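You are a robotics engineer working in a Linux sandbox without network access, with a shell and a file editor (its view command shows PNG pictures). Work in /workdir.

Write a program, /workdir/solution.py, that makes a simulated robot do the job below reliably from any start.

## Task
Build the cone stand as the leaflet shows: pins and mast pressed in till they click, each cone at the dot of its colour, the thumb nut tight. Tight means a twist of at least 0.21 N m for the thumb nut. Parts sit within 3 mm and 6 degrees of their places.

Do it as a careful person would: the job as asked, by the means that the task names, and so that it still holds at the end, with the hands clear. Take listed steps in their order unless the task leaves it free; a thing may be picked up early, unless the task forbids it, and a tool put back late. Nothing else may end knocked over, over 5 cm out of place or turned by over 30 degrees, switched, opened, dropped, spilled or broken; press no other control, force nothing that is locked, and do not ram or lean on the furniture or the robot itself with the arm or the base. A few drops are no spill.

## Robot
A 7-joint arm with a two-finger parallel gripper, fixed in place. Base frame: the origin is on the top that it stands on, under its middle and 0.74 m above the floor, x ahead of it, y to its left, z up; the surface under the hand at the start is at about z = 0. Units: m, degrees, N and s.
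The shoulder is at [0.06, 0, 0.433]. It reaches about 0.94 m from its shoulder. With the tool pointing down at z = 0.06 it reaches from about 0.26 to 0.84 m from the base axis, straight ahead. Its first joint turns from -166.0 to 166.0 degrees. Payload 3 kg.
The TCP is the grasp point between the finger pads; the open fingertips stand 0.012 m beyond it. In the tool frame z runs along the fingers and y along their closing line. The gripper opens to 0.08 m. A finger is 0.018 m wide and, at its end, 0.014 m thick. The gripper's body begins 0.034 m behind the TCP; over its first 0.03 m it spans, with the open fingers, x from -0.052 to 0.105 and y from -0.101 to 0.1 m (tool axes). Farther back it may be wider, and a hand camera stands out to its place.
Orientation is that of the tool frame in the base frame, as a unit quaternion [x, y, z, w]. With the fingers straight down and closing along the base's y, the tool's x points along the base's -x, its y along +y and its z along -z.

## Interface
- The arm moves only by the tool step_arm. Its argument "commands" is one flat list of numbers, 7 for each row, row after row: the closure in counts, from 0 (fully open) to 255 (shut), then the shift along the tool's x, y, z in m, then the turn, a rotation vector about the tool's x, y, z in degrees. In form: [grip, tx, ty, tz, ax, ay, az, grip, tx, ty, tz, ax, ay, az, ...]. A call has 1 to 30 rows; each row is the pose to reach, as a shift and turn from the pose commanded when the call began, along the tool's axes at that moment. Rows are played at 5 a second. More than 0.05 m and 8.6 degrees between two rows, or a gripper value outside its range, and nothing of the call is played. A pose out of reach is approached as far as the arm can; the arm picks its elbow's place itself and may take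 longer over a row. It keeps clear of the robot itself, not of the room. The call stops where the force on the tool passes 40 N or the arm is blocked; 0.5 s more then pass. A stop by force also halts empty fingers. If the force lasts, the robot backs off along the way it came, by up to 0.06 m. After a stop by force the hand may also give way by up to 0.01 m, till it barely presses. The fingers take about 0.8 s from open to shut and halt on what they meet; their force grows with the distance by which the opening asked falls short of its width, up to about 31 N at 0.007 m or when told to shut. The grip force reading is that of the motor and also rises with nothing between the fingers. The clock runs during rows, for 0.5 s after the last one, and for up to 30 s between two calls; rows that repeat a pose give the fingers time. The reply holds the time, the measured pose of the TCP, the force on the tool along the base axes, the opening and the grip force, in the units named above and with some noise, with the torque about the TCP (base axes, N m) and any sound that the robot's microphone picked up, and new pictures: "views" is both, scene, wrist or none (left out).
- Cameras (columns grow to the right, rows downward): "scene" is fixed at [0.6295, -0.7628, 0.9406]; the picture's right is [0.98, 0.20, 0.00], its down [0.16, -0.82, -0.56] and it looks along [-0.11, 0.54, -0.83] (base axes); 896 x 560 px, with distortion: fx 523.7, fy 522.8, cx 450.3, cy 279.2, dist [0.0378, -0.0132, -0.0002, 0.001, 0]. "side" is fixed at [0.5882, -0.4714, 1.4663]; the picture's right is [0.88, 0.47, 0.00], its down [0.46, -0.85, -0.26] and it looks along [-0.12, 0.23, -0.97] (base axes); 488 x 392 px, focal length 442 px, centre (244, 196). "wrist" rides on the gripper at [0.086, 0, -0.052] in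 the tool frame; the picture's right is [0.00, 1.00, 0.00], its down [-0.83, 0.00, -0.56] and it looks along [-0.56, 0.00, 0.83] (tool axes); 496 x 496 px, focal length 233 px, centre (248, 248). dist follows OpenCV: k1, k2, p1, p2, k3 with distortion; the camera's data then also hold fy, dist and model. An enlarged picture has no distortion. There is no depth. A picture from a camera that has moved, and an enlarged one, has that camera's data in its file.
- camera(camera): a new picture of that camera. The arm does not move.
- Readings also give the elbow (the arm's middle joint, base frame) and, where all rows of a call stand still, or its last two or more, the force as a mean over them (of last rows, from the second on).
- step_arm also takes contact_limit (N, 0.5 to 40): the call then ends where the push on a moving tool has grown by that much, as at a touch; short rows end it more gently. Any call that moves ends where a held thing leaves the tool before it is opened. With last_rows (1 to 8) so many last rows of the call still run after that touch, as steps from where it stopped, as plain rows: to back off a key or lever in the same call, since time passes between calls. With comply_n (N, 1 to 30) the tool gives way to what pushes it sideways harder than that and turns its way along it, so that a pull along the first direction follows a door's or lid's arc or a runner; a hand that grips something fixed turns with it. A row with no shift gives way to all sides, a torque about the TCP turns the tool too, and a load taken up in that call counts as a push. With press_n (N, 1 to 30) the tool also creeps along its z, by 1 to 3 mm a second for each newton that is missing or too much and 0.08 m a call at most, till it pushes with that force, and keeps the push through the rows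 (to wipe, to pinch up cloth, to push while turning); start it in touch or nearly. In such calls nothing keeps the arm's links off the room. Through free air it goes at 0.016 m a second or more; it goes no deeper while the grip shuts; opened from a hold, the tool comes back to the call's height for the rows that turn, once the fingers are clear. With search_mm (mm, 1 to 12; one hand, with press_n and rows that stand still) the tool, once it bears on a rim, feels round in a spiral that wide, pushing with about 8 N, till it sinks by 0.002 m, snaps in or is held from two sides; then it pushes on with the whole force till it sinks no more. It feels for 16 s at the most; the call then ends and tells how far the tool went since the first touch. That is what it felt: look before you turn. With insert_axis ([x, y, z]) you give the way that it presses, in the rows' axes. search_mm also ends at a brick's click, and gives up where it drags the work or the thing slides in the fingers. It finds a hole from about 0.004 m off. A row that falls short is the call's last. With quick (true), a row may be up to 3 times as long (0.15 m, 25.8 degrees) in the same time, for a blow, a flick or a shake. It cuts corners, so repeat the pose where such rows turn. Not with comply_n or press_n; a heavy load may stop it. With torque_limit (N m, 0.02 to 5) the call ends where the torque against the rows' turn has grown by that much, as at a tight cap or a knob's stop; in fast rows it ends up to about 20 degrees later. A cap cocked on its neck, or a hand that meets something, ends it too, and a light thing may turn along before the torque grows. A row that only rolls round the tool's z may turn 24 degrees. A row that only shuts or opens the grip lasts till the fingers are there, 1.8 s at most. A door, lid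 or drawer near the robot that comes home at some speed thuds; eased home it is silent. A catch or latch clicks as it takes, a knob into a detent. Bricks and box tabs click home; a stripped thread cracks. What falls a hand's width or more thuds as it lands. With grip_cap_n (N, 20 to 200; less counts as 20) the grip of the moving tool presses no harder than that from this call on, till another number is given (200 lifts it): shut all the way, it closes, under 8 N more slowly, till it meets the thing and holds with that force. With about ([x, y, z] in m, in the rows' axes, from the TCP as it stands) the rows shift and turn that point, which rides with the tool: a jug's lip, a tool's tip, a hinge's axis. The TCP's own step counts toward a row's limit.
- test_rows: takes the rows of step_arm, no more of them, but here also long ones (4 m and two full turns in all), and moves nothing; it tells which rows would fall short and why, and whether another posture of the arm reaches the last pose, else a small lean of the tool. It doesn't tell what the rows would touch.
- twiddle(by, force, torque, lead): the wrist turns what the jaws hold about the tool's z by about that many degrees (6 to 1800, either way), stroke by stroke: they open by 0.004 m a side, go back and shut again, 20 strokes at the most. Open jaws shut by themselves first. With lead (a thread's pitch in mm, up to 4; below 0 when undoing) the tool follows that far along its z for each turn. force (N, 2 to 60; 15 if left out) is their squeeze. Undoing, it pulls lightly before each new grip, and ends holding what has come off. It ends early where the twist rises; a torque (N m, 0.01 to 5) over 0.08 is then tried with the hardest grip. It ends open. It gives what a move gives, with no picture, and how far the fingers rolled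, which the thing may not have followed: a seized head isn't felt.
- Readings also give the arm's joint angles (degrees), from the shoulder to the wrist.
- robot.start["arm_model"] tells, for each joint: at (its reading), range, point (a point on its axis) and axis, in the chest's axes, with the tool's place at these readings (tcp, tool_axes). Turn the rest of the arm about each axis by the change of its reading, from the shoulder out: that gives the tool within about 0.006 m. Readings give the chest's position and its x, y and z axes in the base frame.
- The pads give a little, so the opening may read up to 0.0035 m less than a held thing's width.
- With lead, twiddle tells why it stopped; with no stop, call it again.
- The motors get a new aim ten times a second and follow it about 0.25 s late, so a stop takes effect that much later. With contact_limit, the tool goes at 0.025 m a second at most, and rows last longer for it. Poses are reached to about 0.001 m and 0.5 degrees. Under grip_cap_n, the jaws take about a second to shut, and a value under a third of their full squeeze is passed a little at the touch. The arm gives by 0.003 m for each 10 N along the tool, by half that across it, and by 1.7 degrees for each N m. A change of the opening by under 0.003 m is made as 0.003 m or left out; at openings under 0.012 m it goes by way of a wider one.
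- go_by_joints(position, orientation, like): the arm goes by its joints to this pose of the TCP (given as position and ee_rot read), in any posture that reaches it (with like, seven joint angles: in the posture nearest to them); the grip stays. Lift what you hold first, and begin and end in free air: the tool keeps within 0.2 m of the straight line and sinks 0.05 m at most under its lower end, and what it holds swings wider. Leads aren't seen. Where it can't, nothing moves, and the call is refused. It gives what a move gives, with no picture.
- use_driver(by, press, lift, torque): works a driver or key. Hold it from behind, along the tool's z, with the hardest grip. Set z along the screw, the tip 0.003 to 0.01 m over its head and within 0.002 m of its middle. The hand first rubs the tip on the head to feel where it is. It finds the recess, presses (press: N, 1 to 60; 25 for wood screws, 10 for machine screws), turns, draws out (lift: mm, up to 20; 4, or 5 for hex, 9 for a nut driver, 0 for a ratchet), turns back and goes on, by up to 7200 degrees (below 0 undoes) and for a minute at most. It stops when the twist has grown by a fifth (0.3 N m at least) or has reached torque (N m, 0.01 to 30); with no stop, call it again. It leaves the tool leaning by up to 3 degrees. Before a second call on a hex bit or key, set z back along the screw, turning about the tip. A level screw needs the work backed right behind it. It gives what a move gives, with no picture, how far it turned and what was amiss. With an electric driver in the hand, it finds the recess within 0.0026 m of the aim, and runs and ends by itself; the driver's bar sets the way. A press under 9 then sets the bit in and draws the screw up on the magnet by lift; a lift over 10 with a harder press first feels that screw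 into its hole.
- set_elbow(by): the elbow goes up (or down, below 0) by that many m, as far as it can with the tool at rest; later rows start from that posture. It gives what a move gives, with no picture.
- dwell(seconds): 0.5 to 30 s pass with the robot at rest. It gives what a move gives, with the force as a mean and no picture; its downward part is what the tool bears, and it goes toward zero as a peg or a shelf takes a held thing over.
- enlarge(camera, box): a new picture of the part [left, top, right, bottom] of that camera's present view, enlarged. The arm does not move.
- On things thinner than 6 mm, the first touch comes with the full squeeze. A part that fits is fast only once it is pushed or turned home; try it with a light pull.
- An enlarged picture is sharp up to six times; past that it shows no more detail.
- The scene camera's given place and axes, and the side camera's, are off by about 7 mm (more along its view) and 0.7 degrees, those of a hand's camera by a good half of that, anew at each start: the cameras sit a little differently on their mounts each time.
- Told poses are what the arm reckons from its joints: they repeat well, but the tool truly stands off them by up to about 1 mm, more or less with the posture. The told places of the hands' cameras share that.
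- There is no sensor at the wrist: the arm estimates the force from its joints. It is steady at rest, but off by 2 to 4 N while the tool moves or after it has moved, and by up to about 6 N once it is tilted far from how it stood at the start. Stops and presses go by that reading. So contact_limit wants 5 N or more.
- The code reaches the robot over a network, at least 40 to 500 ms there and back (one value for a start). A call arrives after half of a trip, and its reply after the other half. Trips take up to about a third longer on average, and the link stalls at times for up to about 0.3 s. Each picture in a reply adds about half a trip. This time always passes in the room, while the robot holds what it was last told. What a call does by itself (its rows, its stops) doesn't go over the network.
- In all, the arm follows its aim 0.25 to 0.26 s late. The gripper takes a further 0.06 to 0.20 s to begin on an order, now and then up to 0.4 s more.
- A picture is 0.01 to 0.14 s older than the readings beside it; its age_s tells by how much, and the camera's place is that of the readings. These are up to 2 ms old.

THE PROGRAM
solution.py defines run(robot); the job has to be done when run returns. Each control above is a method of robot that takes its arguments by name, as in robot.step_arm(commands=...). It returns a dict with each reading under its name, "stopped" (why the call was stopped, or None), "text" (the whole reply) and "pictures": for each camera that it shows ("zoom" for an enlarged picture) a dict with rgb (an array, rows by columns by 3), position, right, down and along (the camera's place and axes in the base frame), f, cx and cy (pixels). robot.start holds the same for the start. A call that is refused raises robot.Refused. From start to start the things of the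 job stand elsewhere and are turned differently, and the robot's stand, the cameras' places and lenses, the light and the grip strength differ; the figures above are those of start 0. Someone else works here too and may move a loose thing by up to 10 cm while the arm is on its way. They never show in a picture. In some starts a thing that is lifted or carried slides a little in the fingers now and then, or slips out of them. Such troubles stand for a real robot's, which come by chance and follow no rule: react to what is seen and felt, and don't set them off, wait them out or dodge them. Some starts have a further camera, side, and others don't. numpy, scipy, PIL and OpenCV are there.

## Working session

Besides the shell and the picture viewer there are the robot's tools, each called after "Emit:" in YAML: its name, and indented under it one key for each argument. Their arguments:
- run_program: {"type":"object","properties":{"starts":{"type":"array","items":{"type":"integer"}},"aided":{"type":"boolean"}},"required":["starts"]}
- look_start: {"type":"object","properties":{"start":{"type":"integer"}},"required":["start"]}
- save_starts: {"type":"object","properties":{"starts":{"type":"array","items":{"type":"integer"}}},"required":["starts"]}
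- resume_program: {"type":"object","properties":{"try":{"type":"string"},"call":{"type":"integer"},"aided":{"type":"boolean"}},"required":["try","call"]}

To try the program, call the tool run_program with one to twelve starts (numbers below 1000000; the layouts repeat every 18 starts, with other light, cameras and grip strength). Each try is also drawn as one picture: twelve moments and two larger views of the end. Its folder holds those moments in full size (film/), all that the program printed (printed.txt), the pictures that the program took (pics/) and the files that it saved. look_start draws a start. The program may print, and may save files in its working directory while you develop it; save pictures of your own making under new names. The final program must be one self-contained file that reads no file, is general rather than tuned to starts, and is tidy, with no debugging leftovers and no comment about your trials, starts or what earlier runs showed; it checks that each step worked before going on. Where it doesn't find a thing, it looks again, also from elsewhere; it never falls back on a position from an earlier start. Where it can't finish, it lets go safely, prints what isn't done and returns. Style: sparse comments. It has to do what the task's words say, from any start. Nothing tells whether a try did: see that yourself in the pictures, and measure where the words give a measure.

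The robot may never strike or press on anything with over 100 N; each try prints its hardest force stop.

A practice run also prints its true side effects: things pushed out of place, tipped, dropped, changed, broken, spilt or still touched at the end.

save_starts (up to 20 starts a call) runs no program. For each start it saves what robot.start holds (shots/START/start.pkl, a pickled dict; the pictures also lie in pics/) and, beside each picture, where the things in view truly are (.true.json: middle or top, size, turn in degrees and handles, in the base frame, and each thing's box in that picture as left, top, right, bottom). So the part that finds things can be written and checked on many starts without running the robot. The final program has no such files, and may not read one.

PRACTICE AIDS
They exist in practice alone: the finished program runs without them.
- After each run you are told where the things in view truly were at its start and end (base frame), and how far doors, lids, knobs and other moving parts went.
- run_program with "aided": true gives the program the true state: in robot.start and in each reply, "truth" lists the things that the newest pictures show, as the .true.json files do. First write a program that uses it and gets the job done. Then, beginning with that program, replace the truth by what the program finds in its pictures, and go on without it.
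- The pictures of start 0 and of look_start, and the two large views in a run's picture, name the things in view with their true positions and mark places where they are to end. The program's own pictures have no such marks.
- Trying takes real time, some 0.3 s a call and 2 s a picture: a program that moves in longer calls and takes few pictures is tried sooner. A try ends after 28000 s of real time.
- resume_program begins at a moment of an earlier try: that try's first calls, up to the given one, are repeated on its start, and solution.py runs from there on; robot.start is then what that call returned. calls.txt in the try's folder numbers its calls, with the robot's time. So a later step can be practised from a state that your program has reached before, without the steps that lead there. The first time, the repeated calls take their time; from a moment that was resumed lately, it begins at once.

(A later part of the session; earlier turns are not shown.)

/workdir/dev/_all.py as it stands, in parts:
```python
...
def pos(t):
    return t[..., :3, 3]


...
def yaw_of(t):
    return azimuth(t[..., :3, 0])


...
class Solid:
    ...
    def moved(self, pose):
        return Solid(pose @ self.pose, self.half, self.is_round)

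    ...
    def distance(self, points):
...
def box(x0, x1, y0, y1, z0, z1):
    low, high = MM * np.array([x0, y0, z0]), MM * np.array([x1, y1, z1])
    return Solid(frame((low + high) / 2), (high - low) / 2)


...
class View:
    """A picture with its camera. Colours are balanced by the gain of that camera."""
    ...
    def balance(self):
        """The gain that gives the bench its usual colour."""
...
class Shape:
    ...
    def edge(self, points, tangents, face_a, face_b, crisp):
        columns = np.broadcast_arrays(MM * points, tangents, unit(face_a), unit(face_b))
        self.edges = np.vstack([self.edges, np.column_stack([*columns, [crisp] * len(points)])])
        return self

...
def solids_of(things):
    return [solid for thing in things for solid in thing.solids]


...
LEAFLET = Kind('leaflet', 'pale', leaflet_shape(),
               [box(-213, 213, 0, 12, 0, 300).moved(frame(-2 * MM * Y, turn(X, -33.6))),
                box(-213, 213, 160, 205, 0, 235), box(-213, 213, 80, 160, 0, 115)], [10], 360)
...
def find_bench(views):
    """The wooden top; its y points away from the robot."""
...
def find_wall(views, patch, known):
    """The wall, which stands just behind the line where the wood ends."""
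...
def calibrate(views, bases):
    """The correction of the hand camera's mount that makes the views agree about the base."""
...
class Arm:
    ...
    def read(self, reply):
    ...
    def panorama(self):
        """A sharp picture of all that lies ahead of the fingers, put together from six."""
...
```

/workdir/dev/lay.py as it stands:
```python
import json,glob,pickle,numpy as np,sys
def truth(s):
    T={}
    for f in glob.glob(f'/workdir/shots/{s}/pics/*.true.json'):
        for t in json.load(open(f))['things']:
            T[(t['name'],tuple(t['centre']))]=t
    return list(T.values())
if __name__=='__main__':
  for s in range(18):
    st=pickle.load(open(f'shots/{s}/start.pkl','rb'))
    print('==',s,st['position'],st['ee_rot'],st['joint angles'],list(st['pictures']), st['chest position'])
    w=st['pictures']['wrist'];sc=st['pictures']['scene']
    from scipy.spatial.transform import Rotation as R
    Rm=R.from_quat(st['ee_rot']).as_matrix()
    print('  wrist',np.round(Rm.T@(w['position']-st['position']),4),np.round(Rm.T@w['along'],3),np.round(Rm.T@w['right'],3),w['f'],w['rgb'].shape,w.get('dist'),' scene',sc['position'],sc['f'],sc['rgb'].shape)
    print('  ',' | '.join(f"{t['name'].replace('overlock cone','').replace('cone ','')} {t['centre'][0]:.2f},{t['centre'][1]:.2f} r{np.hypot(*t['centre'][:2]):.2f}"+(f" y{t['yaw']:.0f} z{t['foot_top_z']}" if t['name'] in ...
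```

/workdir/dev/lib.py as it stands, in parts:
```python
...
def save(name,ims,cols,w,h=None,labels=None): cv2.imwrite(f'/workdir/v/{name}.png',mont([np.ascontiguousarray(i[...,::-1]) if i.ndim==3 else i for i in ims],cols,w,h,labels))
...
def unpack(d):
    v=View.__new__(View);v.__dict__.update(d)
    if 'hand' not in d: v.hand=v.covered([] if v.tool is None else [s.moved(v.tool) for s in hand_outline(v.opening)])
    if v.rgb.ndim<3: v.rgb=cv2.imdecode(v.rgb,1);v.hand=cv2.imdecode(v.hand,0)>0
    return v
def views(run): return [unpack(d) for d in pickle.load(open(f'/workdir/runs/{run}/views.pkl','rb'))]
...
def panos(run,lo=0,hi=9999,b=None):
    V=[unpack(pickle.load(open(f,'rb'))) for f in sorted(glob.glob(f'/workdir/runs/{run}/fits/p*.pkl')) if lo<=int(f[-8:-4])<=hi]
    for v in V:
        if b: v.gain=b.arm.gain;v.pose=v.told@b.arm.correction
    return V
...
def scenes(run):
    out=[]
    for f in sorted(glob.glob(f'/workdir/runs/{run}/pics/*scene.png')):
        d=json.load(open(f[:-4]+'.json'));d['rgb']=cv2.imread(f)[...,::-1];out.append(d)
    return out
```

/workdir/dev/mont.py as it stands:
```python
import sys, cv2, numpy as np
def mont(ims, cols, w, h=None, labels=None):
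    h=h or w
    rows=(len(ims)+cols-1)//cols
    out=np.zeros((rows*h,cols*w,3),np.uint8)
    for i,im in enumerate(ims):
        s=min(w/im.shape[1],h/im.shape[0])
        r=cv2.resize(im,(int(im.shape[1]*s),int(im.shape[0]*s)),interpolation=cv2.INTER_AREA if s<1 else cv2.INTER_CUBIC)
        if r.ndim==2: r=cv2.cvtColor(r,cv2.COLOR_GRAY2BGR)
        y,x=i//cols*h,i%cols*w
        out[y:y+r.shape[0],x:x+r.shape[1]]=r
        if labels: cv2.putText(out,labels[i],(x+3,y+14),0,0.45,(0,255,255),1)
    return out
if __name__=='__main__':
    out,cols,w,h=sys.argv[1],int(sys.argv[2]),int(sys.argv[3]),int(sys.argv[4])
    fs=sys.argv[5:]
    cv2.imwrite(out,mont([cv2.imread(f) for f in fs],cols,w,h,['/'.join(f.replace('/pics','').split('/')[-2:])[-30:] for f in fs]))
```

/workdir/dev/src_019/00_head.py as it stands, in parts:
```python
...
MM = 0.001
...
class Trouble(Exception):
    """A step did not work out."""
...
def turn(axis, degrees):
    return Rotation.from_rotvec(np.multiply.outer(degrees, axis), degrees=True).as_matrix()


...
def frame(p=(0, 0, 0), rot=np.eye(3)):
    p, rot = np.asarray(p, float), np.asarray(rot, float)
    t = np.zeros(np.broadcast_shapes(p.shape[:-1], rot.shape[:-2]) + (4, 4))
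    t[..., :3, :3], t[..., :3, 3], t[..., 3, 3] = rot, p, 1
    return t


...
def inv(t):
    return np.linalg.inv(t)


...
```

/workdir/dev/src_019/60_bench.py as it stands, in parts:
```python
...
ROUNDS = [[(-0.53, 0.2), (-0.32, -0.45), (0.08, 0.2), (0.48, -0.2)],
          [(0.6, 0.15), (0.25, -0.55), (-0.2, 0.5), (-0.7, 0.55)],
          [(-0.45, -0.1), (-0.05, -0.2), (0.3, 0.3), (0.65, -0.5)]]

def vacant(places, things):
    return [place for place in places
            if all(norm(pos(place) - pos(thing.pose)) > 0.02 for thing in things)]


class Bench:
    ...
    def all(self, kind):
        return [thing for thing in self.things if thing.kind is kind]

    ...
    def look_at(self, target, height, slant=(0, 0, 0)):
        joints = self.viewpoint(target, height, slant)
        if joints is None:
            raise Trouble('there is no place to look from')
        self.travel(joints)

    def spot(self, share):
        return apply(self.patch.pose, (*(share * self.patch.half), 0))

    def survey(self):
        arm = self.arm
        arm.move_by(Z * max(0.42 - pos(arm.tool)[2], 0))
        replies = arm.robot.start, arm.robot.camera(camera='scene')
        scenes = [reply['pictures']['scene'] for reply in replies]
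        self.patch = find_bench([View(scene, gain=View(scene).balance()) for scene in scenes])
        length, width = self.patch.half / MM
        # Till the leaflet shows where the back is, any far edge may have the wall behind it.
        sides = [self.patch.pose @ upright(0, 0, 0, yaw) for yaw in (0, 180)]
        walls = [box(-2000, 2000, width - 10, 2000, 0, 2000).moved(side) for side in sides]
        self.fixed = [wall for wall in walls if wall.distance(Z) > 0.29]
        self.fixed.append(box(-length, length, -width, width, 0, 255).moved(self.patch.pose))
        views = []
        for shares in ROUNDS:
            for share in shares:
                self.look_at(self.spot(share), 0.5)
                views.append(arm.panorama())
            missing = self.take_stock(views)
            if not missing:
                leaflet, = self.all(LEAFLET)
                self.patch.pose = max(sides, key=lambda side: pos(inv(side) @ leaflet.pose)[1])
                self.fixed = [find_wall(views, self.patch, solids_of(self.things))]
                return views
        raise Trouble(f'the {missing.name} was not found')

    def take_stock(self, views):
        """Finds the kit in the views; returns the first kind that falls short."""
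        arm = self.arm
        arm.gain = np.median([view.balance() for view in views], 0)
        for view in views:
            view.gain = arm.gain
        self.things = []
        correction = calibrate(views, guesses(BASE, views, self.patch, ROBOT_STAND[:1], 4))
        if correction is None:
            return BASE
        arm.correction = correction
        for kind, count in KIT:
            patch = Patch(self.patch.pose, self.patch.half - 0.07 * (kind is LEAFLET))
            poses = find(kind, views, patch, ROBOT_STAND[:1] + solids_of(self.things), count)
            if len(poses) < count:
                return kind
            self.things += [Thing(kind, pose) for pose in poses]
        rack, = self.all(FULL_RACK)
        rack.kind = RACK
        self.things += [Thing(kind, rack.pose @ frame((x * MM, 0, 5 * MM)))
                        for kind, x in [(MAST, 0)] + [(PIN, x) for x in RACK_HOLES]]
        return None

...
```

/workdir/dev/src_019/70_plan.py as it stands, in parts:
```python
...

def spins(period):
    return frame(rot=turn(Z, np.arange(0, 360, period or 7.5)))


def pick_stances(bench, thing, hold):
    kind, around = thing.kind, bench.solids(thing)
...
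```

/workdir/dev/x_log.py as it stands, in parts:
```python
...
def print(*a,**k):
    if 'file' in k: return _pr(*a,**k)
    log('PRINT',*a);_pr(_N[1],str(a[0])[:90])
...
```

```bash
cd /workdir && cat src/10_kin.py src/40_parts.py
```

```text
# ---------------------------------------------------------------- the arm's kinematics and shape

SHOULDER = np.array([0.06, 0.0, 0.433])
LINKS = [(0.06, 0.433, 0), (0, 0, -90), (0, 0.316, 90), (0.0825, 0, 90),
         (-0.0825, 0.384, -90), (0, 0, 90), (0.088, 0, 90)]
FLANGE = frame((0, 0, 0.207), turn(Z, 135))
JOINT_SIGN = np.array([1, 1, 1, -1, 1, -1, 1])
JOINT_ZERO = np.array([0, 0, 0, 0, 0, 180, 45])
JOINT_LOW = np.array([-164, -99, -164, 27, -164, -33, -209])
JOINT_HIGH = np.array([164, 99, 164, 174, 164, 179, 119])
LAST_JOINTS = np.arange(JOINT_LOW[6] + 4.0, JOINT_HIGH[6], 8)
CAMERA_MOUNT = frame((0.0862, -0.0008, -0.0511), turn(Y, -34.2) @ turn(Z, 90))

# Balls (x, y, z, radius in mm) that cover each link.
LINK_BALLS = {
    2: [(0, 0, -140, 60), (0, 0, -80, 60), (40, 20, -30, 60), (82, 55, 0, 57)],
    3: [(0, 0, 0, 58), (0, 0, 55, 57), (-45, 35, 25, 58), (-82, 90, 0, 58)],
    4: [(0, 0, -240, 57), (0, 20, -190, 55), (0, 65, -140, 38), (0, 85, -95, 34),
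        (0, 90, -55, 40), (0, 80, 0, 54), (0, 35, 0, 56)],
    5: [(0, 0, 8, 54), (45, 5, 8, 54), (88, 40, 0, 50), (88, 0, 5, 52), (88, -35, 0, 48)],
    6: [(0, 0, 65, 47), (0, 0, 88, 47), (25, 50, 82, 26), (50, 25, 82, 26),
        (45, 68, 86, 21), (68, 45, 86, 21)],
}
PALM_BALLS = MM * np.array(
    [(x, y, -44, 10) for x in (-9, 9) for y in np.linspace(-91, 91, 19)]
    + [(0, y, -60, 22) for y in np.linspace(-82, 82, 11)]
    + [(0, y, -82, 26) for y in np.linspace(-80, 80, 9)]
    + [(0, y, -104, 30) for y in np.linspace(-76, 76, 7)]
    + [(x, y, z, 10) for x in (-13, 13) for y in (-93, 93) for z in (-60, -76, -92)]
    + [(0, 88, -125, 18)]
    + [(-42, y, z, 13) for y in (-9, 9) for z in (-60, -81)]
    + [(94, 0, -64, 22), (70, 0, -77, 12), (54, 0, -85, 12), (38, 0, -92, 12)])


def finger_balls(opening):
    one = [(-3, 7, 4, 7), (3, 7, 4, 7), (-3, 7, -4, 7), (3, 7, -4, 7),
           (0, 13, -16, 10), (0, 16, -28, 11)]
    return MM * np.array([(x, side * (y + opening / 2 / MM), z, r)
                          for side in (-1, 1) for x, y, z, r in one])


def tip_height(tools, opening):
    """How high the lowest corner of the fingertips is."""
    corner = np.array([9 * MM, opening / 2 + 14 * MM])
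    return tools[..., 2, 3] + 12 * MM * tools[..., 2, 2] - abs(tools[..., 2, :2]) @ corner


def link_frames(joints):
    """Frames of the seven links and the tool, for any array of joint readings."""
    angles = np.radians(np.asarray(joints, float) * JOINT_SIGN + JOINT_ZERO)
    t, frames = np.eye(4), []
    for i, (a, d, alpha) in enumerate(LINKS):
        c, s = np.cos(angles[..., i]), np.sin(angles[..., i])
        spin = np.zeros(c.shape + (4, 4)) + frame((0, 0, d))
        spin[..., 0, 0], spin[..., 0, 1], spin[..., 1, 0], spin[..., 1, 1] = c, -s, s, c
        t = t @ frame((a, 0, 0), turn(X, alpha)) @ spin
        frames.append(t)
    return frames + [t @ FLANGE]


def postures(tool, last):
    """Both wrist branches that reach the tool poses with the given last joint; NaN if none."""
    shape = np.broadcast_shapes(tool.shape[:-2], np.shape(last))
    t7 = np.broadcast_to(tool @ inv(FLANGE), shape + (4, 4)).reshape(-1, 4, 4)
    q7 = np.broadcast_to(last, shape).ravel() + JOINT_ZERO[6]
    r6 = rot(t7) @ turn(Z, -q7) @ turn(X, -90)
    v = np.einsum('nij,ni->nj', r6, SHOULDER - pos(t7) + 0.088 * r6[:, :, 0])
    upper, fore = np.hypot(0.0825, 0.316), np.hypot(0.0825, 0.384)
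    cosine = (upper ** 2 + fore ** 2 - np.sum(v * v, 1)) / (2 * upper * fore)
    q4 = (np.arccos(np.clip(cosine, -1, 1)) - np.pi
          - np.arctan2(0.0825, 0.316) - np.arctan2(0.0825, 0.384))
    dx = 0.0825 - 0.0825 * np.cos(q4) - 0.316 * np.sin(q4)
    dy = 0.0825 * np.sin(q4) - 0.316 * np.cos(q4) - 0.384
    sine = v[:, 2] / dx
    first = np.arcsin(np.clip(sine, -1, 1))
    found = []
    for q5 in (first, np.where(first > 0, np.pi, -np.pi) - first):
        q6 = np.arctan2(dy, dx * np.cos(q5)) - np.arctan2(v[:, 1], v[:, 0])
        d4, d5, d6 = np.degrees([q4, q5, q6])
        r3 = (r6 @ turn(Z, -d6) @ turn(X, -90) @ turn(Z, -d5) @ turn(X, 90)
              @ turn(Z, -d4) @ turn(X, -90))
        side = np.where(r3[:, 2, 0] <= 0, 1, -1)
        q1 = np.arctan2(side * r3[:, 1, 2], side * r3[:, 0, 2])
        q2 = side * np.arccos(np.clip(r3[:, 2, 2], -1, 1))
        q3 = np.arctan2(side * r3[:, 2, 1], -side * r3[:, 2, 0])
        q = np.stack([*np.degrees([q1, q2, q3]), d4, d5, (d6 + 60) % 360 - 60, q7], -1)
        q = (q - JOINT_ZERO) * JOINT_SIGN
        q[(abs(cosine) > 1) | (abs(sine) > 1) | (joint_room(q) < 0)] = np.nan
        found.append(q.reshape(shape + (7,)))
    return np.stack(found, -2)


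def joint_room(joints):
    return np.minimum(joints - JOINT_LOW, JOINT_HIGH - joints).min(-1)


def awkwardness(joints):
    room = np.minimum(joints - JOINT_LOW, JOINT_HIGH - joints)
    near_limit = np.clip(1 - room / [25, 20, 25, 12, 25, 20, 30], 0, 1) ** 2
    cost = (joints[..., 2] / 45) ** 2 + (joints[..., 4] / 110) ** 2 + 4 * near_limit.sum(-1)
    return np.nan_to_num(cost, nan=np.inf)


def easy_posture(tools):
    """The least awkward posture for each tool pose, and its awkwardness."""
    tools = np.asarray(tools).reshape(-1, 4, 4)
    last, rows = LAST_JOINTS, np.arange(len(tools))
    for span in (7, 1, 0):
        found = postures(tools[:, None], last).reshape(len(tools), -1, 7)
        best = found[rows, awkwardness(found).argmin(1)]
        last = np.nan_to_num(best[:, 6:]) + np.linspace(-span, span, 9)
    return best, awkwardness(best)


def follow(joints, tools, rounds=5):
    """The postures that the arm glides into on its way to nearby poses; NaN where it can't."""
    q = np.nan_to_num(joints)
    for _ in range(rounds):
        frames = link_frames(q)
        miss = np.concatenate([pos(tools) - pos(frames[7]), 0.3 * np.radians(
            rotvec(rot(tools) @ np.swapaxes(rot(frames[7]), 1, 2)))], 1)
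        jac = np.stack([np.concatenate([np.cross(f[:, :3, 2], pos(frames[7]) - pos(f)),
                                        0.3 * f[:, :3, 2]], 1) for f in frames[:7]], 2) * JOINT_SIGN
        back = np.swapaxes(jac, 1, 2)
        step = back @ np.linalg.solve(jac @ back + 1e-4 * np.eye(6), miss[..., None])
        q = np.clip(q + np.clip(np.degrees(step[..., 0]), -20, 20), JOINT_LOW + 1, JOINT_HIGH - 1)
    q[(norm(miss) > MM) | np.isnan(joints).any(1)] = np.nan
    return q


def placed_balls(frames, balls):
    centres = balls[:, :3] @ np.swapaxes(rot(frames), -1, -2) + pos(frames)[..., None, :]
    return centres, balls[:, 3]


def arm_balls(joints):
    frames = link_frames(joints)
    parts = [placed_balls(frames[i], MM * np.array(b)) for i, b in LINK_BALLS.items()]
    return np.concatenate([c for c, _ in parts], -2), np.concatenate([r for _, r in parts])


class Solid:
    """A box, or a cylinder round its z, that the robot has to keep off."""

    def __init__(self, pose, half, is_round=False):
        self.pose, self.half, self.is_round = pose, np.asarray(half, float), is_round

    def moved(self, pose):
        return Solid(pose @ self.pose, self.half, self.is_round)

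    def corners(self):
        circle, square = heading(np.arange(0, 360, 30)), np.sign(heading([45, 135, 225, 315]))
        around = circle if self.is_round else square
        return apply(self.pose, np.vstack([around - Z, around + Z]) * self.half)

    @property
    def top(self):
        return self.corners()[:, 2].max()

    def points(self):
        """Points all over it, about a centimetre apart."""
        x, y, z = (np.linspace(-1, 1, int(half / (6 * MM)) + 2) for half in self.half)
        around = heading(np.arange(0, 360, 30))[:, :2] if self.is_round else itertools.product(x, y)
        return apply(self.pose, np.array([(*xy, up) for xy in around for up in z]) * self.half)

    def distance(self, points):
        d = abs((points - pos(self.pose)) @ rot(self.pose))
        if self.is_round:
            d = [np.hypot(d[..., 0], d[..., 1]) - self.half[0], d[..., 2] - self.half[2]]
        else:
            d = [d[..., i] - self.half[i] for i in range(3)]
        outside = np.sqrt(sum(np.maximum(e, 0) ** 2 for e in d))
        return outside + np.minimum(np.maximum.reduce(d), 0)


def box(x0, x1, y0, y1, z0, z1):
    low, high = MM * np.array([x0, y0, z0]), MM * np.array([x1, y1, z1])
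    return Solid(frame((low + high) / 2), (high - low) / 2)


def post(radius, z0, z1, x=0, y=0):
    return Solid(frame(MM * np.array([x, y, (z0 + z1) / 2])),
                 MM * np.array([radius, radius, (z1 - z0) / 2]), True)


def hand_outline(opening):
    """What the hand's own camera sees of the fingers and the palm."""
    y = opening / 2 / MM
    finger = [box(-9, 9, y + 1, y + 14, -8, 11), box(-10, 10, y + 3, y + 18, -16, -8),
              box(-10, 10, y + 3, y + 27, -36, -16)]
    return (finger + [solid.moved(frame(rot=turn(Z, 180))) for solid in finger]
            + [box(-20, 20, -101, 101, -62, -34)])


TOP = box(-2000, 2000, -2000, 2000, -100, 0)
ROBOT_STAND = [box(-205, 152, -132, 222, 72, 101), post(45, 100, 1500, -155, 180),
               post(115, 0, 75)]
ROBOT_TRUNK = [post(90, 100, 240, 50), post(125, 240, 500, 60)]


def gaps(centres, radii, solids, reach=0.06):
    """For each set of balls, its least distance to the solids, up to reach."""
    least = np.full(len(centres), reach)
    middle = centres.mean(1)
    size = (norm(centres - middle[:, None]) + radii).max(1)
    for solid in solids:
        near = solid.distance(middle) - size < least
        if near.any():
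            least[near] = np.minimum(least[near], (solid.distance(centres[near]) - radii).min(1))
    return least


# ---------------------------------------------------------------- the parts of the kit, in mm

BOSSES, BOSS_Y, DOT_Y, SOCKET_Y = (-117, -39, 39, 117), -12, -50, 40
FOOT, SHOULDER_Z = 10, 190
RACK_HOLES = (-45, -85, -125, -165)
THREADS = ('yellow', 'green', 'red', 'blue')


class Kind:
    """What a part looks like. It is sought by its colour in its sections at the given levels.
    Period is the turn after which it looks the same again, 0 for a round part; lying is its
    tilt when it has fallen over."""

    def __init__(self, name, colour, shape, solids, levels, period=0, lying=90):
        self.name, self.colour, self.shape, self.solids = name, colour, shape, solids
        self.levels, self.period, self.lying = MM * np.array(levels), period, lying
        self.points = np.vstack([solid.points() for solid in solids])
        self.middle = self.points.mean(0)
        self.reach = norm(self.points - self.middle).max()
        self.radius, self.height = norm(self.points[:, :2]).max(), self.points[:, 2].max()

    def looks(self, pose):
        return LYING_PIN if self is PIN and 60 < tilt_of(pose) < 120 else self.shape


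class Thing:
    def __init__(self, kind, pose):
        self.kind, self.pose = kind, pose
        self.mounted = self.lost = False
        self.failed_grips = []

    @property
    def solids(self):
        return [solid.moved(self.pose) for solid in self.kind.solids]

    @property
    def points(self):
        return apply(self.pose, self.kind.points)


def solids_of(things):
    return [solid for thing in things for solid in thing.solids]


class Assembly:
    """The shape of the base with the things on it. Those that have play only hide edges."""

    def __init__(self, things):
        self.parts = [Thing(thing.kind, inv(things[0].pose) @ thing.pose) for thing in things]

    def outline(self, eye):
        edges = []
        for part in (part for part in self.parts if part.kind in (BASE, PIN, SEAT, MAST)):
            points, tangents = part.kind.shape.outline(apply(inv(part.pose), eye))
            points, tangents = apply(part.pose, points), tangents @ rot(part.pose).T
            others = solids_of(other for other in self.parts if other is not part)
            edges.append(np.hstack([points, tangents])[unhidden(points, eye, others)])
        return np.hsplit(np.vstack(edges), 2)


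def base_shape():
    shape = Shape().block(-160, 160, -60, 60, 0, 9, foot=False)
    shape.block(-13, 13, SOCKET_Y - 13, SOCKET_Y + 13, 10, 38, foot=False)
    shape.square(8.77, 38, SOCKET_Y).square(7.21, 36.5, SOCKET_Y)
    for x in BOSSES:
        shape.lathe([(16, 10), (16, 26)], (1,), x, BOSS_Y, foot=False)
        shape.ring(5.64, 26, x, BOSS_Y).ring(4.08, 24.5, x, BOSS_Y).ring(6.9, 10.15, x, DOT_Y)
    return shape


def with_pin(shape, x=0, z=0):
    return shape.lathe([(2.7, z), (4, z + 1.5), (4, z + 98.5), (2.7, z + 100)], (3,), x)


def with_mast(shape, z=0):
    shape.block(-7, 7, -7, 7, z, z + 180).block(-5, 5, -5, 5, z + 180, z + 199.5, foot=False)
    return shape.lathe([(3, z + 199.5), (3, z + 217.4), (1.9, z + 219)], (2,), foot=False)


def rack_shape(filled):
    shape = Shape(3).block(-195, 25, -28, 28, 0, 35, foot=False)
    for x in RACK_HOLES * filled:
        with_pin(shape, x, 5)
    return with_mast(shape, 5) if filled else shape


def guide_shape():
    shape = Shape().block(-12, 12, -12, 12, 0, 20).square(5.2, 18.5)
    shape.block(-8, 8, -45, -11, 0, 9).block(-130, 130, -60, -44, 0, 9)
    for x in BOSSES:
        shape.ring(2.8, 9, x, -52)
    return shape


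def cone_shape():
    shape = Shape().lathe([(24.6, 4.8), (27, 7.8), (22.4, 99), (19.5, 103)])
    return shape.lathe([(10, 103), (10, 110)], (0, 1)).ring(6.9, 110)


def leaflet_shape():
    shape, corners = Shape(), [(-212, 0, 4), (212, 0, 4), (212, 163, 249), (-212, 163, 249)]
    for a, b in zip(corners, np.roll(corners, 1, 0)):
        shape.line(a, b)
    return shape


BASE = Kind('base', 'pale', base_shape(),
            [box(-160, 160, -60, 60, 0, 10), box(-13, 13, SOCKET_Y - 13, SOCKET_Y + 13, 10, 38)]
            + [post(16, 10, 26, x, BOSS_Y) for x in BOSSES], [8], 360)
LEAFLET = Kind('leaflet', 'pale', leaflet_shape(),
               [box(-213, 213, 0, 12, 0, 300).moved(frame(-2 * MM * Y, turn(X, -33.6))),
                box(-213, 213, 160, 205, 0, 235), box(-213, 213, 80, 160, 0, 115)], [10], 360)
RACK = Kind('rack', 'steel', rack_shape(False), [box(-195, 25, -28, 28, 0, 35)], [], 360)
FULL_RACK = Kind('rack with the pins and the mast', 'steel', rack_shape(True),
                 RACK.solids + [post(5, 35, 224)] + [post(4, 35, 105, x) for x in RACK_HOLES],
                 [45, 60, 75, 90, 100, 210], 360)
PIN = Kind('pin', 'steel', with_pin(Shape(5)), [post(4, 0, 100)], [40, 55, 70, 85, 95])
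# The flanks of a lying pin mirror the bench, so it looks thinner.
LYING_PIN = Shape(5).lathe([(2.2, 0), (3.1, 1.5), (3.1, 98.5), (2.2, 100)])
MAST = Kind('mast', 'steel', with_mast(Shape(8)),
            [box(-7, 7, -7, 7, 0, 180), box(-5, 5, -5, 5, 180, 199.5), post(3, 199.5, 219)],
            [50, 80, 110, 140, 170], 90)
SEAT = Kind('seat', 'pale',
            Shape().lathe([(28, 0), (28, 4)], (1,))
            .lathe([(15, 4), (15, 18), (9, 28)], (2,), foot=False).ring(4.35, 28),
            [post(28, 0, 4), post(15, 4, 20), post(12, 20, 28)], [3], lying=127)
CONES = [Kind(f'{colour} cone', colour, cone_shape(),
              [post(27, 0, 50), post(24.8, 50, 103), post(10, 103, 110)], [15, 55, 90], lying=93)
         for colour in THREADS]
GUIDE = Kind('thread guide', 'black', guide_shape(),
             [box(-12, 12, -12, 12, 0, 20), box(-8, 8, -44, -12, 0, 9),
              box(-130, 130, -60, -44, 0, 9)], [6], 360)
UNDERSIDE = [(0, -1)] * 2
WASHER = Kind('washer', 'orange',
              Shape().lathe([(11, 0), (11, 8)], (0, 1)).ring(4.2, 8).ring(4.2, 0, faces=UNDERSIDE),
              [post(11, 0, 8)], [4])
NUT = Kind('thumb nut', 'brass',
           Shape().lathe([(13.7, 4), (13.7, 14)], (1,)).ring(3.15, 13.5)
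           .ring(8.5, 0, faces=UNDERSIDE).ring(3.15, 0, faces=UNDERSIDE),
           [post(8.5, 0, 4), post(14, 4, 14)], [9])
```

```bash
cd /workdir && cat src/20_view.py | sed -n 1,134p; ls runs | tail -30; cat > /tmp/a.py <<'E'
exec(open('/workdir/dev/lib.py').read())
r='020_start821'
S=scenes(r); V=panos(r)
print(len(S),len(V))
save('a',[S[0]['rgb'],S[1]['rgb']]+[v.rgb for v in V[:4]],2,800)
E
python /tmp/a.py
```

```text
# ---------------------------------------------------------------- pictures

WOOD = np.log([150.0, 120.0, 84.0])
# Ranges of redness, yellowness and lightness.
COLOURS = {
    'wood': [(0.12, 0.38), (0.22, 0.62), (-1.3, 9)],
    'pale': [(-0.07, 0.09), (-0.05, 0.17), (-0.75, 9)],
    'black': [(-0.2, 0.1), (-0.25, 0.14), (-9, -0.4)],
    'yellow': [(0.1, 0.4), (0.85, 9), (-1.2, 9)],
    'green': [(-9, -0.45), (0.2, 9), (-1.8, 9)],
    'red': [(0.75, 9), (-0.6, 0.25), (-1.6, 9)],
    'blue': [(-9, -0.1), (-9, -0.4), (-1.6, 9)],
    'orange': [(0.4, 1.0), (0.35, 9), (-1.2, 9)],
    'brass': [(0.05, 0.42), (0.62, 9), (-1.8, 9)],
}


class View:
    """A picture with its camera. Colours are balanced by the gain of that camera."""

    def __init__(self, picture, correction=np.eye(4), gain=np.zeros(3), hand=()):
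        self.f, self.centre = picture['f'], np.array([picture['cx'], picture['cy']]) - 0.5
        self.rgb = np.asarray(picture['rgb'], np.uint8)
        if picture.get('dist') is not None:
            ideal = np.array([[self.f, 0, self.centre[0]], [0, self.f, self.centre[1]], [0, 0, 1]])
            real = ideal.copy()
            real[1, 1] = picture.get('fy', self.f)
            self.rgb = cv2.undistort(self.rgb, real, np.array(picture['dist'], float), None, ideal)
        self.size = np.array(self.rgb.shape[1::-1])
        axes = np.array([picture[k] for k in ('right', 'down', 'along')], float).T
        self.told = frame(picture['position'], Rotation.from_matrix(axes).as_matrix())
        self.pose, self.gain = self.told @ correction, gain
        self.hand = self.covered(hand)

    @property
    def eye(self):
        return pos(self.pose)

    def depth(self, points):
        return (points - self.eye) @ self.pose[:3, 2]

    def project(self, points):
        local = (points - self.eye) @ rot(self.pose)
        return self.centre + self.f * local[..., :2] / np.maximum(local[..., 2:], 1e-4)

    def rays(self, pixels):
        flat = (np.asarray(pixels, float) - self.centre) / self.f
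        return unit(flat @ rot(self.pose)[:, :2].T + self.pose[:3, 2])

    def sees(self, points, margin=0):
        pixels = self.project(points)
        within = np.all((pixels >= margin) & (pixels <= self.size - 1 - margin), -1)
        return within & ~lookup(self.hand, pixels)

    def covered(self, solids):
        mask = np.zeros(self.rgb.shape[:2], np.uint8)
        for corners in (solid.corners() for solid in solids):
            if self.depth(corners).min() > 5 * MM:
                hull = cv2.convexHull(self.project(corners).astype(np.int32))
                cv2.fillConvexPoly(mask, hull, 1)
        return cv2.dilate(mask, np.ones((7, 7))) > 0

    def window(self, pixels, margin):
        """The part of the picture round the pixels, and its top left corner."""
        pixels = pixels.reshape(-1, 2)
        low = np.clip(pixels.min(0) - margin, 0, self.size - 16).astype(int)
        high = np.clip(pixels.max(0) + margin + 1, low + 16, self.size).astype(int)
        return self.rgb[low[1]:high[1], low[0]:high[0]], low

    def smoothed(self, rgb, blur=1.0):
        smooth = cv2.GaussianBlur(rgb.astype(np.float32), (0, 0), blur)
        return smooth * np.exp(self.gain).astype(np.float32) + 2

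    def balance(self):
        """The gain that gives the bench its usual colour."""
        logs = np.log(self.smoothed(self.rgb)[::4, ::4])
        rays = self.rays(4 * np.stack(np.indices(logs.shape[:2])[::-1], -1))
        near = norm(self.eye - rays * self.eye[2] / np.minimum(rays[..., 2:], -1e-3)) < 1
        red, yellow, light = tones(logs)
        warmth, lit = red + yellow, light > -1.2
        wood = near & lit & (warmth > min(np.percentile(warmth[lit], 10), 0.1) + 0.33)
        return WOOD - np.median(logs[wood], 0) + self.gain if wood.any() else self.gain

    def coloured(self, colour):
        """How much each pixel looks like that colour. Steel mirrors the bench, so it is told
        by its sharp upright edges."""
        smooth = self.smoothed(self.rgb)
        if colour != 'steel':
            limits = zip(tones(np.log(smooth)), COLOURS[colour])
            return np.all([(low < tone) & (tone < high) for tone, (low, high) in limits], 0)
        up = rot(self.pose)[2]
        x, y = (np.float32(self.f * up[i] - (np.arange(self.size[i]) - self.centre[i]) * up[2])
                for i in (0, 1))
        return cv2.dilate(edginess(crispness(smooth), np.arctan2(x, -y[:, None])), np.ones((5, 5)))

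    def shows(self, colour, points):
        return self.sees(points) & lookup(self.coloured(colour), self.project(points))


def tones(logs):
    """Redness, yellowness and lightness; the last is zero for the bench's wood."""
    r, g, b = np.moveaxis(logs, -1, 0)
    return r - g, g - b, np.maximum(np.maximum(r, g), b) - float(WOOD[0])


def vivid(smooth):
    roots = np.sqrt(smooth)
    return 2 * roots - 1.2 * roots.mean(-1, keepdims=True)


def crispness(smooth):
    """Products of the slopes of a picture's fine detail."""
    products = 0
    for plane in cv2.split(vivid(smooth)):
        detail = plane - 0.9 * cv2.GaussianBlur(plane, (0, 0), 2.5)
        gx, gy = (cv2.Sobel(detail, cv2.CV_32F, *order, scale=0.25) for order in ((1, 0), (0, 1)))
        products += cv2.merge([gx * gx, gx * gy, gy * gy])
    return cv2.split(cv2.GaussianBlur(products, (0, 0), 0.8))


def edginess(products, normal):
    """From 0 to 1, for edges whose normal has that angle in radians."""
    xx, xy, yy = products
    twice = np.float32(2 * normal)
    energy = np.maximum(np.cos(twice) * (xx - yy) + 2 * np.sin(twice) * xy - 0.5 * (xx + yy), 0)
    return energy / (energy + 0.012)


def lookup(image, pixels):
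    cols = np.clip(np.rint(pixels[..., 0]), 0, image.shape[1] - 1).astype(int)
    rows = np.clip(np.rint(pixels[..., 1]), 0, image.shape[0] - 1).astype(int)
    return image[rows, cols]


017_start217
017_start236
017_start256
017_start276
017_start297
017_start319
018_start326
018_start347
018_start367
018_start386
018_start407
018_start429
019_start540
019_start562
019_start582
019_start603
019_start622
019_start646
019_start665
019_start669
020_start721
020_start740
020_start761
020_start781
020_start800
020_start821
020_start840
020_start859
020_start878
020_start897
2 12
```

View /workdir/v/a.png

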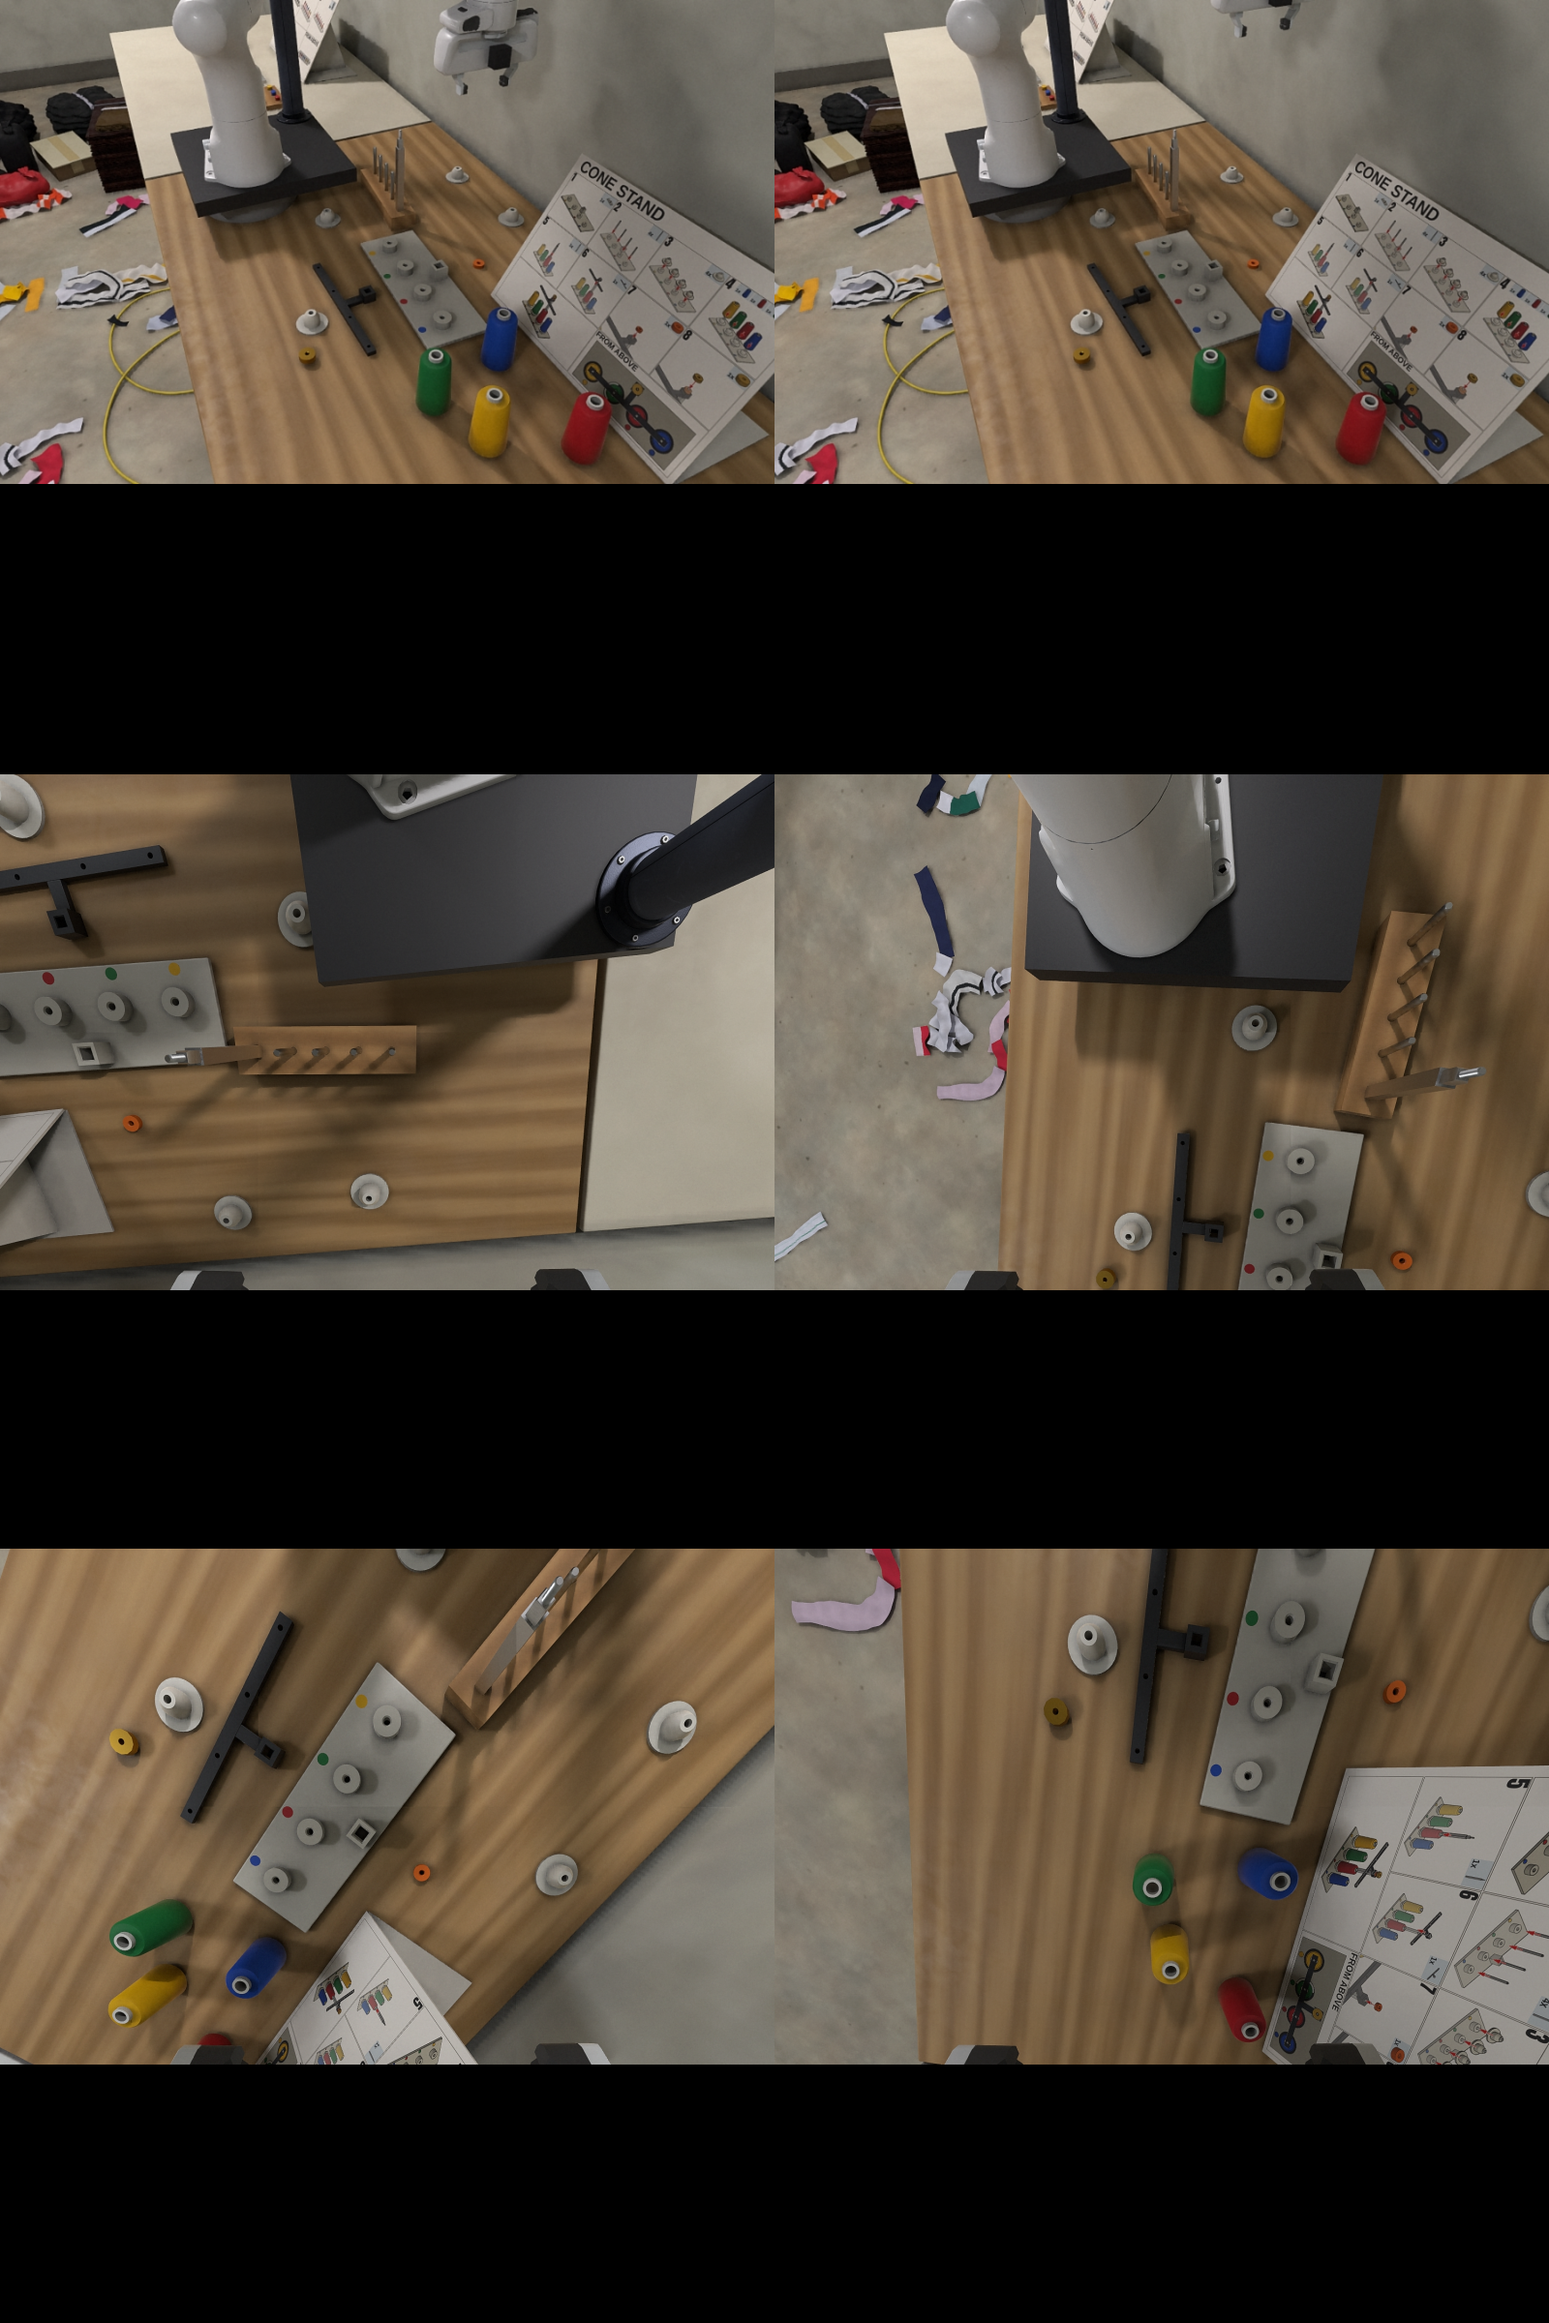

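```bash
cd /workdir && cat > /tmp/a.py <<'E'
exec(open('/workdir/dev/lib.py').read())
for r in sorted(os.listdir('runs')):
    if r[:3]<'016': continue
    try:
        S=scenes(r)[:2]; fs=sorted(glob.glob(f'/workdir/runs/{r}/fits/p*.pkl'))[:4]
        V=[unpack(pickle.load(open(f,'rb'))) for f in fs]
        if len(V)<4 or not S: print(r,'no data'); continue
    except Exception as e: print(r,e); continue
    g=np.median([v.balance() for v in V],0)
    for v in V: v.gain=g
    SV=[View(s,gain=View(s).balance()) for s in S]
    f=lambda p:'%6.3f %6.3f %6.1f  %.3f %.3f'%(*pos(p.pose)[:2],yaw_of(p.pose),*p.half)
    print(r[:3],r[9:].rjust(4),'L%2d'%(int(r[9:])%18),'|',f(find_bench(SV)),'|',f(find_bench(V)),'|',f(find_bench(SV+V)))
E
python /tmp/a.py
```

```text
016_start108 no data
016_start127 no data
016_start148 no data
016_start168 no data
016_start187 no data
016_start207 no data
017_start217 no data
017_start236 no data
017_start256 no data
017_start276 no data
017_start297 no data
017_start319 no data
018  326 L 2 |  0.497  0.264    0.6  0.627 0.400 |  0.510  0.290   -0.0  0.630 0.400 |  0.505  0.275   -0.0  0.635 0.415
018  347 L 5 |  0.522 -0.225  -44.1  0.613 0.390 |  0.518 -0.188  -45.0  0.640 0.403 |  0.515 -0.190  -45.0  0.640 0.407
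018  367 L 7 |  0.510 -0.185  -45.0  0.633 0.400 |  0.518 -0.198  -45.0  0.633 0.403 |  0.513 -0.193  -45.0  0.640 0.403
018  386 L 8 |  0.460  0.210    0.0  0.590 0.400 |  0.495  0.245   -0.0  0.635 0.405 |  0.496  0.231    0.9  0.635 0.419
018  407 L11 |  0.525  0.200   -0.0  0.545 0.390 |  0.450  0.180   -0.0  0.630 0.400 |  0.450  0.185   -0.0  0.630 0.405
018  429 L15 |  0.425  0.290   -0.0  0.645 0.400 |  0.445  0.285   -0.0  0.635 0.395 |  0.430  0.290   -0.0  0.650 0.400
019  540 L 0 |  0.496 -0.192  -46.1  0.643 0.405 |  0.483 -0.223  -45.0  0.633 0.396 |  0.495 -0.200  -45.0  0.640 0.421
019  562 L 4 |  0.435  0.200   -0.0  0.635 0.400 |  0.450  0.185    0.0  0.630 0.395 |  0.440  0.195   -0.0  0.640 0.405
019  582 L 6 |  0.550 -0.175  -45.0  0.619 0.385 |  0.558 -0.143  -45.0  0.636 0.400 |  0.553 -0.148  -45.0  0.636 0.407
019  603 L 9 |  0.429 -0.161  -44.2  0.647 0.406 |  0.450 -0.184  -45.5  0.636 0.397 |  0.436 -0.168  -44.3  0.658 0.406
019  622 L10 |  0.472  0.243    0.6  0.622 0.392 |  0.450  0.285   -0.0  0.630 0.395 |  0.455  0.265   -0.0  0.635 0.415
019  646 L16 |  0.486  0.244    0.5  0.635 0.401 |  0.490  0.235   -0.0  0.630 0.395 |  0.486  0.242    0.5  0.635 0.403
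019  665 L17 |  0.475  0.250    0.0  0.615 0.400 |  0.500  0.240   -0.0  0.640 0.400 |  0.500  0.245   -0.0  0.640 0.405
019  669 L 3 |  0.170 -0.470  -90.0  0.630 0.400 |  0.190 -0.445  -90.0  0.635 0.390 |  0.175 -0.455  -90.0  0.645 0.405
020  721 L 1 |  0.495  0.275   -0.0  0.625 0.395 |  0.500  0.285   -0.0  0.630 0.395 |  0.498  0.282    0.7  0.628 0.400
020  740 L 2 |  0.485  0.270    0.0  0.575 0.390 |  0.500  0.285    0.0  0.630 0.395 |  0.505  0.280    0.0  0.635 0.400
020  761 L 5 |  0.513 -0.198  -45.0  0.622 0.392 |  0.518 -0.188  -45.0  0.633 0.396 |  0.515 -0.190  -45.0  0.633 0.400
020  781 L 7 |  0.530 -0.195  -45.0  0.626 0.400 |  0.520 -0.190  -45.0  0.629 0.396 |  0.525 -0.190  -45.0  0.633 0.400
020  800 L 8 |  0.499  0.233   -0.5  0.630 0.393 |  0.490  0.230   -0.0  0.630 0.400 |  0.494  0.229   -0.7  0.635 0.399
020  821 L11 |  0.369  0.192   -0.7  0.541 0.398 |  0.445  0.180    0.0  0.625 0.390 |  0.445  0.190    0.0  0.625 0.400
020  840 L12 |  0.291 -0.328  135.4  0.630 0.398 |  0.305 -0.330  135.0  0.626 0.392 |  0.295 -0.330  135.0  0.633 0.400
020  859 L13 |  0.210 -0.425  -90.0  0.615 0.390 |  0.235 -0.400  -90.0  0.640 0.405 |  0.230 -0.400  -90.0  0.640 0.410
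020  878 L14 |  0.433  0.249    0.5  0.590 0.397 |  0.500  0.235   -0.0  0.630 0.395 |  0.486  0.240    0.5  0.644 0.406
020  897 L15 |  0.460  0.295   -0.0  0.630 0.395 |  0.445  0.285   -0.0  0.635 0.395 |  0.450  0.290    0.0  0.640 0.400
```

```bash
cd /workdir && cp -r src dev/src_020 && cat dev/ed.py && cat > /tmp/e.py <<'E'
import sys; sys.path.insert(0,'/workdir/dev')
from ed import *
s=open('/workdir/src/60_bench.py').read()
a=s.index("        length, width = self.patch.half / MM\n"); b=s.index("    def take_stock")
s=s[:a]+'''        views = []
        for shares in ROUNDS:
            self.fixed = unexplored(self.patch)
            for share in shares:
                self.look_at(self.spot(share), 0.5)
                views.append(arm.panorama())
            missing = self.take_stock(views)
            if not missing:
                leaflet, = self.all(LEAFLET)
                self.patch.pose = max(self.patch.pose @ spins(180),
                                      key=lambda side: pos(inv(side) @ leaflet.pose)[1])
                self.fixed = [find_wall(views, self.patch, solids_of(self.things))]
                return views
        raise Trouble(f'the {missing.name} was not found')

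'''+s[b:]
s=s.replace('''        self.things = []
        correction = calibrate(views, guesses''','''        self.things, self.patch = [], find_bench(views)
        correction = calibrate(views, guesses''')
s=s.replace('''def vacant(places''','''def unexplored(patch):
    """What to keep off at first: things anywhere on the bench, and a wall behind any far edge."""
    length, width = patch.half / MM
    walls = map(box(-2000, 2000, width - 10, 2000, 0, 2000).moved, patch.pose @ spins(180))
    return ([wall for wall in walls if wall.distance(Z) > 0.29]
            + [box(-length, length, -width, width, 0, 255).moved(patch.pose)])


def vacant(places''')
open('/workdir/src/60_bench.py','w').write(s)
p=open('/workdir/src/70_plan.py').read()
sp='''def spins(period):
    return frame(rot=turn(Z, np.arange(0, 360, period or 7.5)))


'''
assert sp in p
open('/workdir/src/70_plan.py','w').write(p.replace(sp,''))
E
python /tmp/e.py; sed -n 1,107p src/00_head.py
```

```text
import sys
def sub(f,a,b,n=1):
    p='/workdir/'+f;s=open(p).read()
    assert s.count(a)>=1,(f,a[:60])
    assert n!=1 or s.count(a)==1,('multi',f,a[:60])
    open(p,'w').write(s.replace(a,b))
def between(f,a,b,new):
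    p='/workdir/'+f;s=open(p).read();i=s.index(a);j=s.index(b,i) if b else len(s)
    open(p,'w').write(s[:i]+new+s[j:])
"""Builds the cone stand: pins, seats, cones, mast, thread guide, washer, thumb nut."""
import copy
import itertools
from functools import partial

import cv2
import numpy as np
from scipy import ndimage
from scipy.optimize import least_squares
from scipy.spatial.transform import Rotation

MM = 0.001
X, Y, Z = np.eye(3)
DOWN = np.diag([-1.0, 1.0, -1.0])


class Trouble(Exception):
    """A step did not work out."""


# ---------------------------------------------------------------- geometry

def norm(v):
    return np.linalg.norm(v, axis=-1)


def unit(v):
    v = np.asarray(v, float)
    return v / np.maximum(norm(v), 1e-12)[..., None]


def turn(axis, degrees):
    return Rotation.from_rotvec(np.multiply.outer(degrees, axis), degrees=True).as_matrix()


def heading(degrees):
    a = np.radians(degrees)
    return np.stack([np.cos(a), np.sin(a), 0 * a], -1)


def azimuth(v):
    return np.degrees(np.arctan2(v[..., 1], v[..., 0]))


def wrap(degrees, period=360):
    return (degrees + period / 2) % period - period / 2


def angle_between(a, b):
    return np.degrees(np.arctan2(norm(np.cross(a, b)), np.sum(a * b, -1)))


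def frame(p=(0, 0, 0), rot=np.eye(3)):
    p, rot = np.asarray(p, float), np.asarray(rot, float)
    t = np.zeros(np.broadcast_shapes(p.shape[:-1], rot.shape[:-2]) + (4, 4))
    t[..., :3, :3], t[..., :3, 3], t[..., 3, 3] = rot, p, 1
    return t


def pos(t):
    return t[..., :3, 3]


def rot(t):
    return t[..., :3, :3]


def inv(t):
    return np.linalg.inv(t)


def apply(t, points):
    return np.asarray(points, float) @ rot(t).T + pos(t)


def shifted(t, by):
    return frame(pos(t) + by, rot(t))


def upright(x, y, z=0.0, yaw=0.0):
    return frame((x, y, z), turn(Z, yaw))


def yaw_of(t):
    return azimuth(t[..., :3, 0])


def tilt_of(t):
    return angle_between(t[..., :3, 2], Z)


def rotvec(r):
    return Rotation.from_matrix(r).as_rotvec(degrees=True)


def twist(v):
    """The frame shifted by v[:3] in mm and turned by v[3:] in degrees."""
    v = np.asarray(v, float)
    return frame(v[..., :3] * MM, Rotation.from_rotvec(v[..., 3:], degrees=True).as_matrix())


def between(a, b, shares):
    shares = np.asarray(shares, float)
    return frame(pos(a) + shares[..., None] * (pos(b) - pos(a)),
                 rot(a) @ turn(rotvec(rot(a).T @ rot(b)), shares))
```

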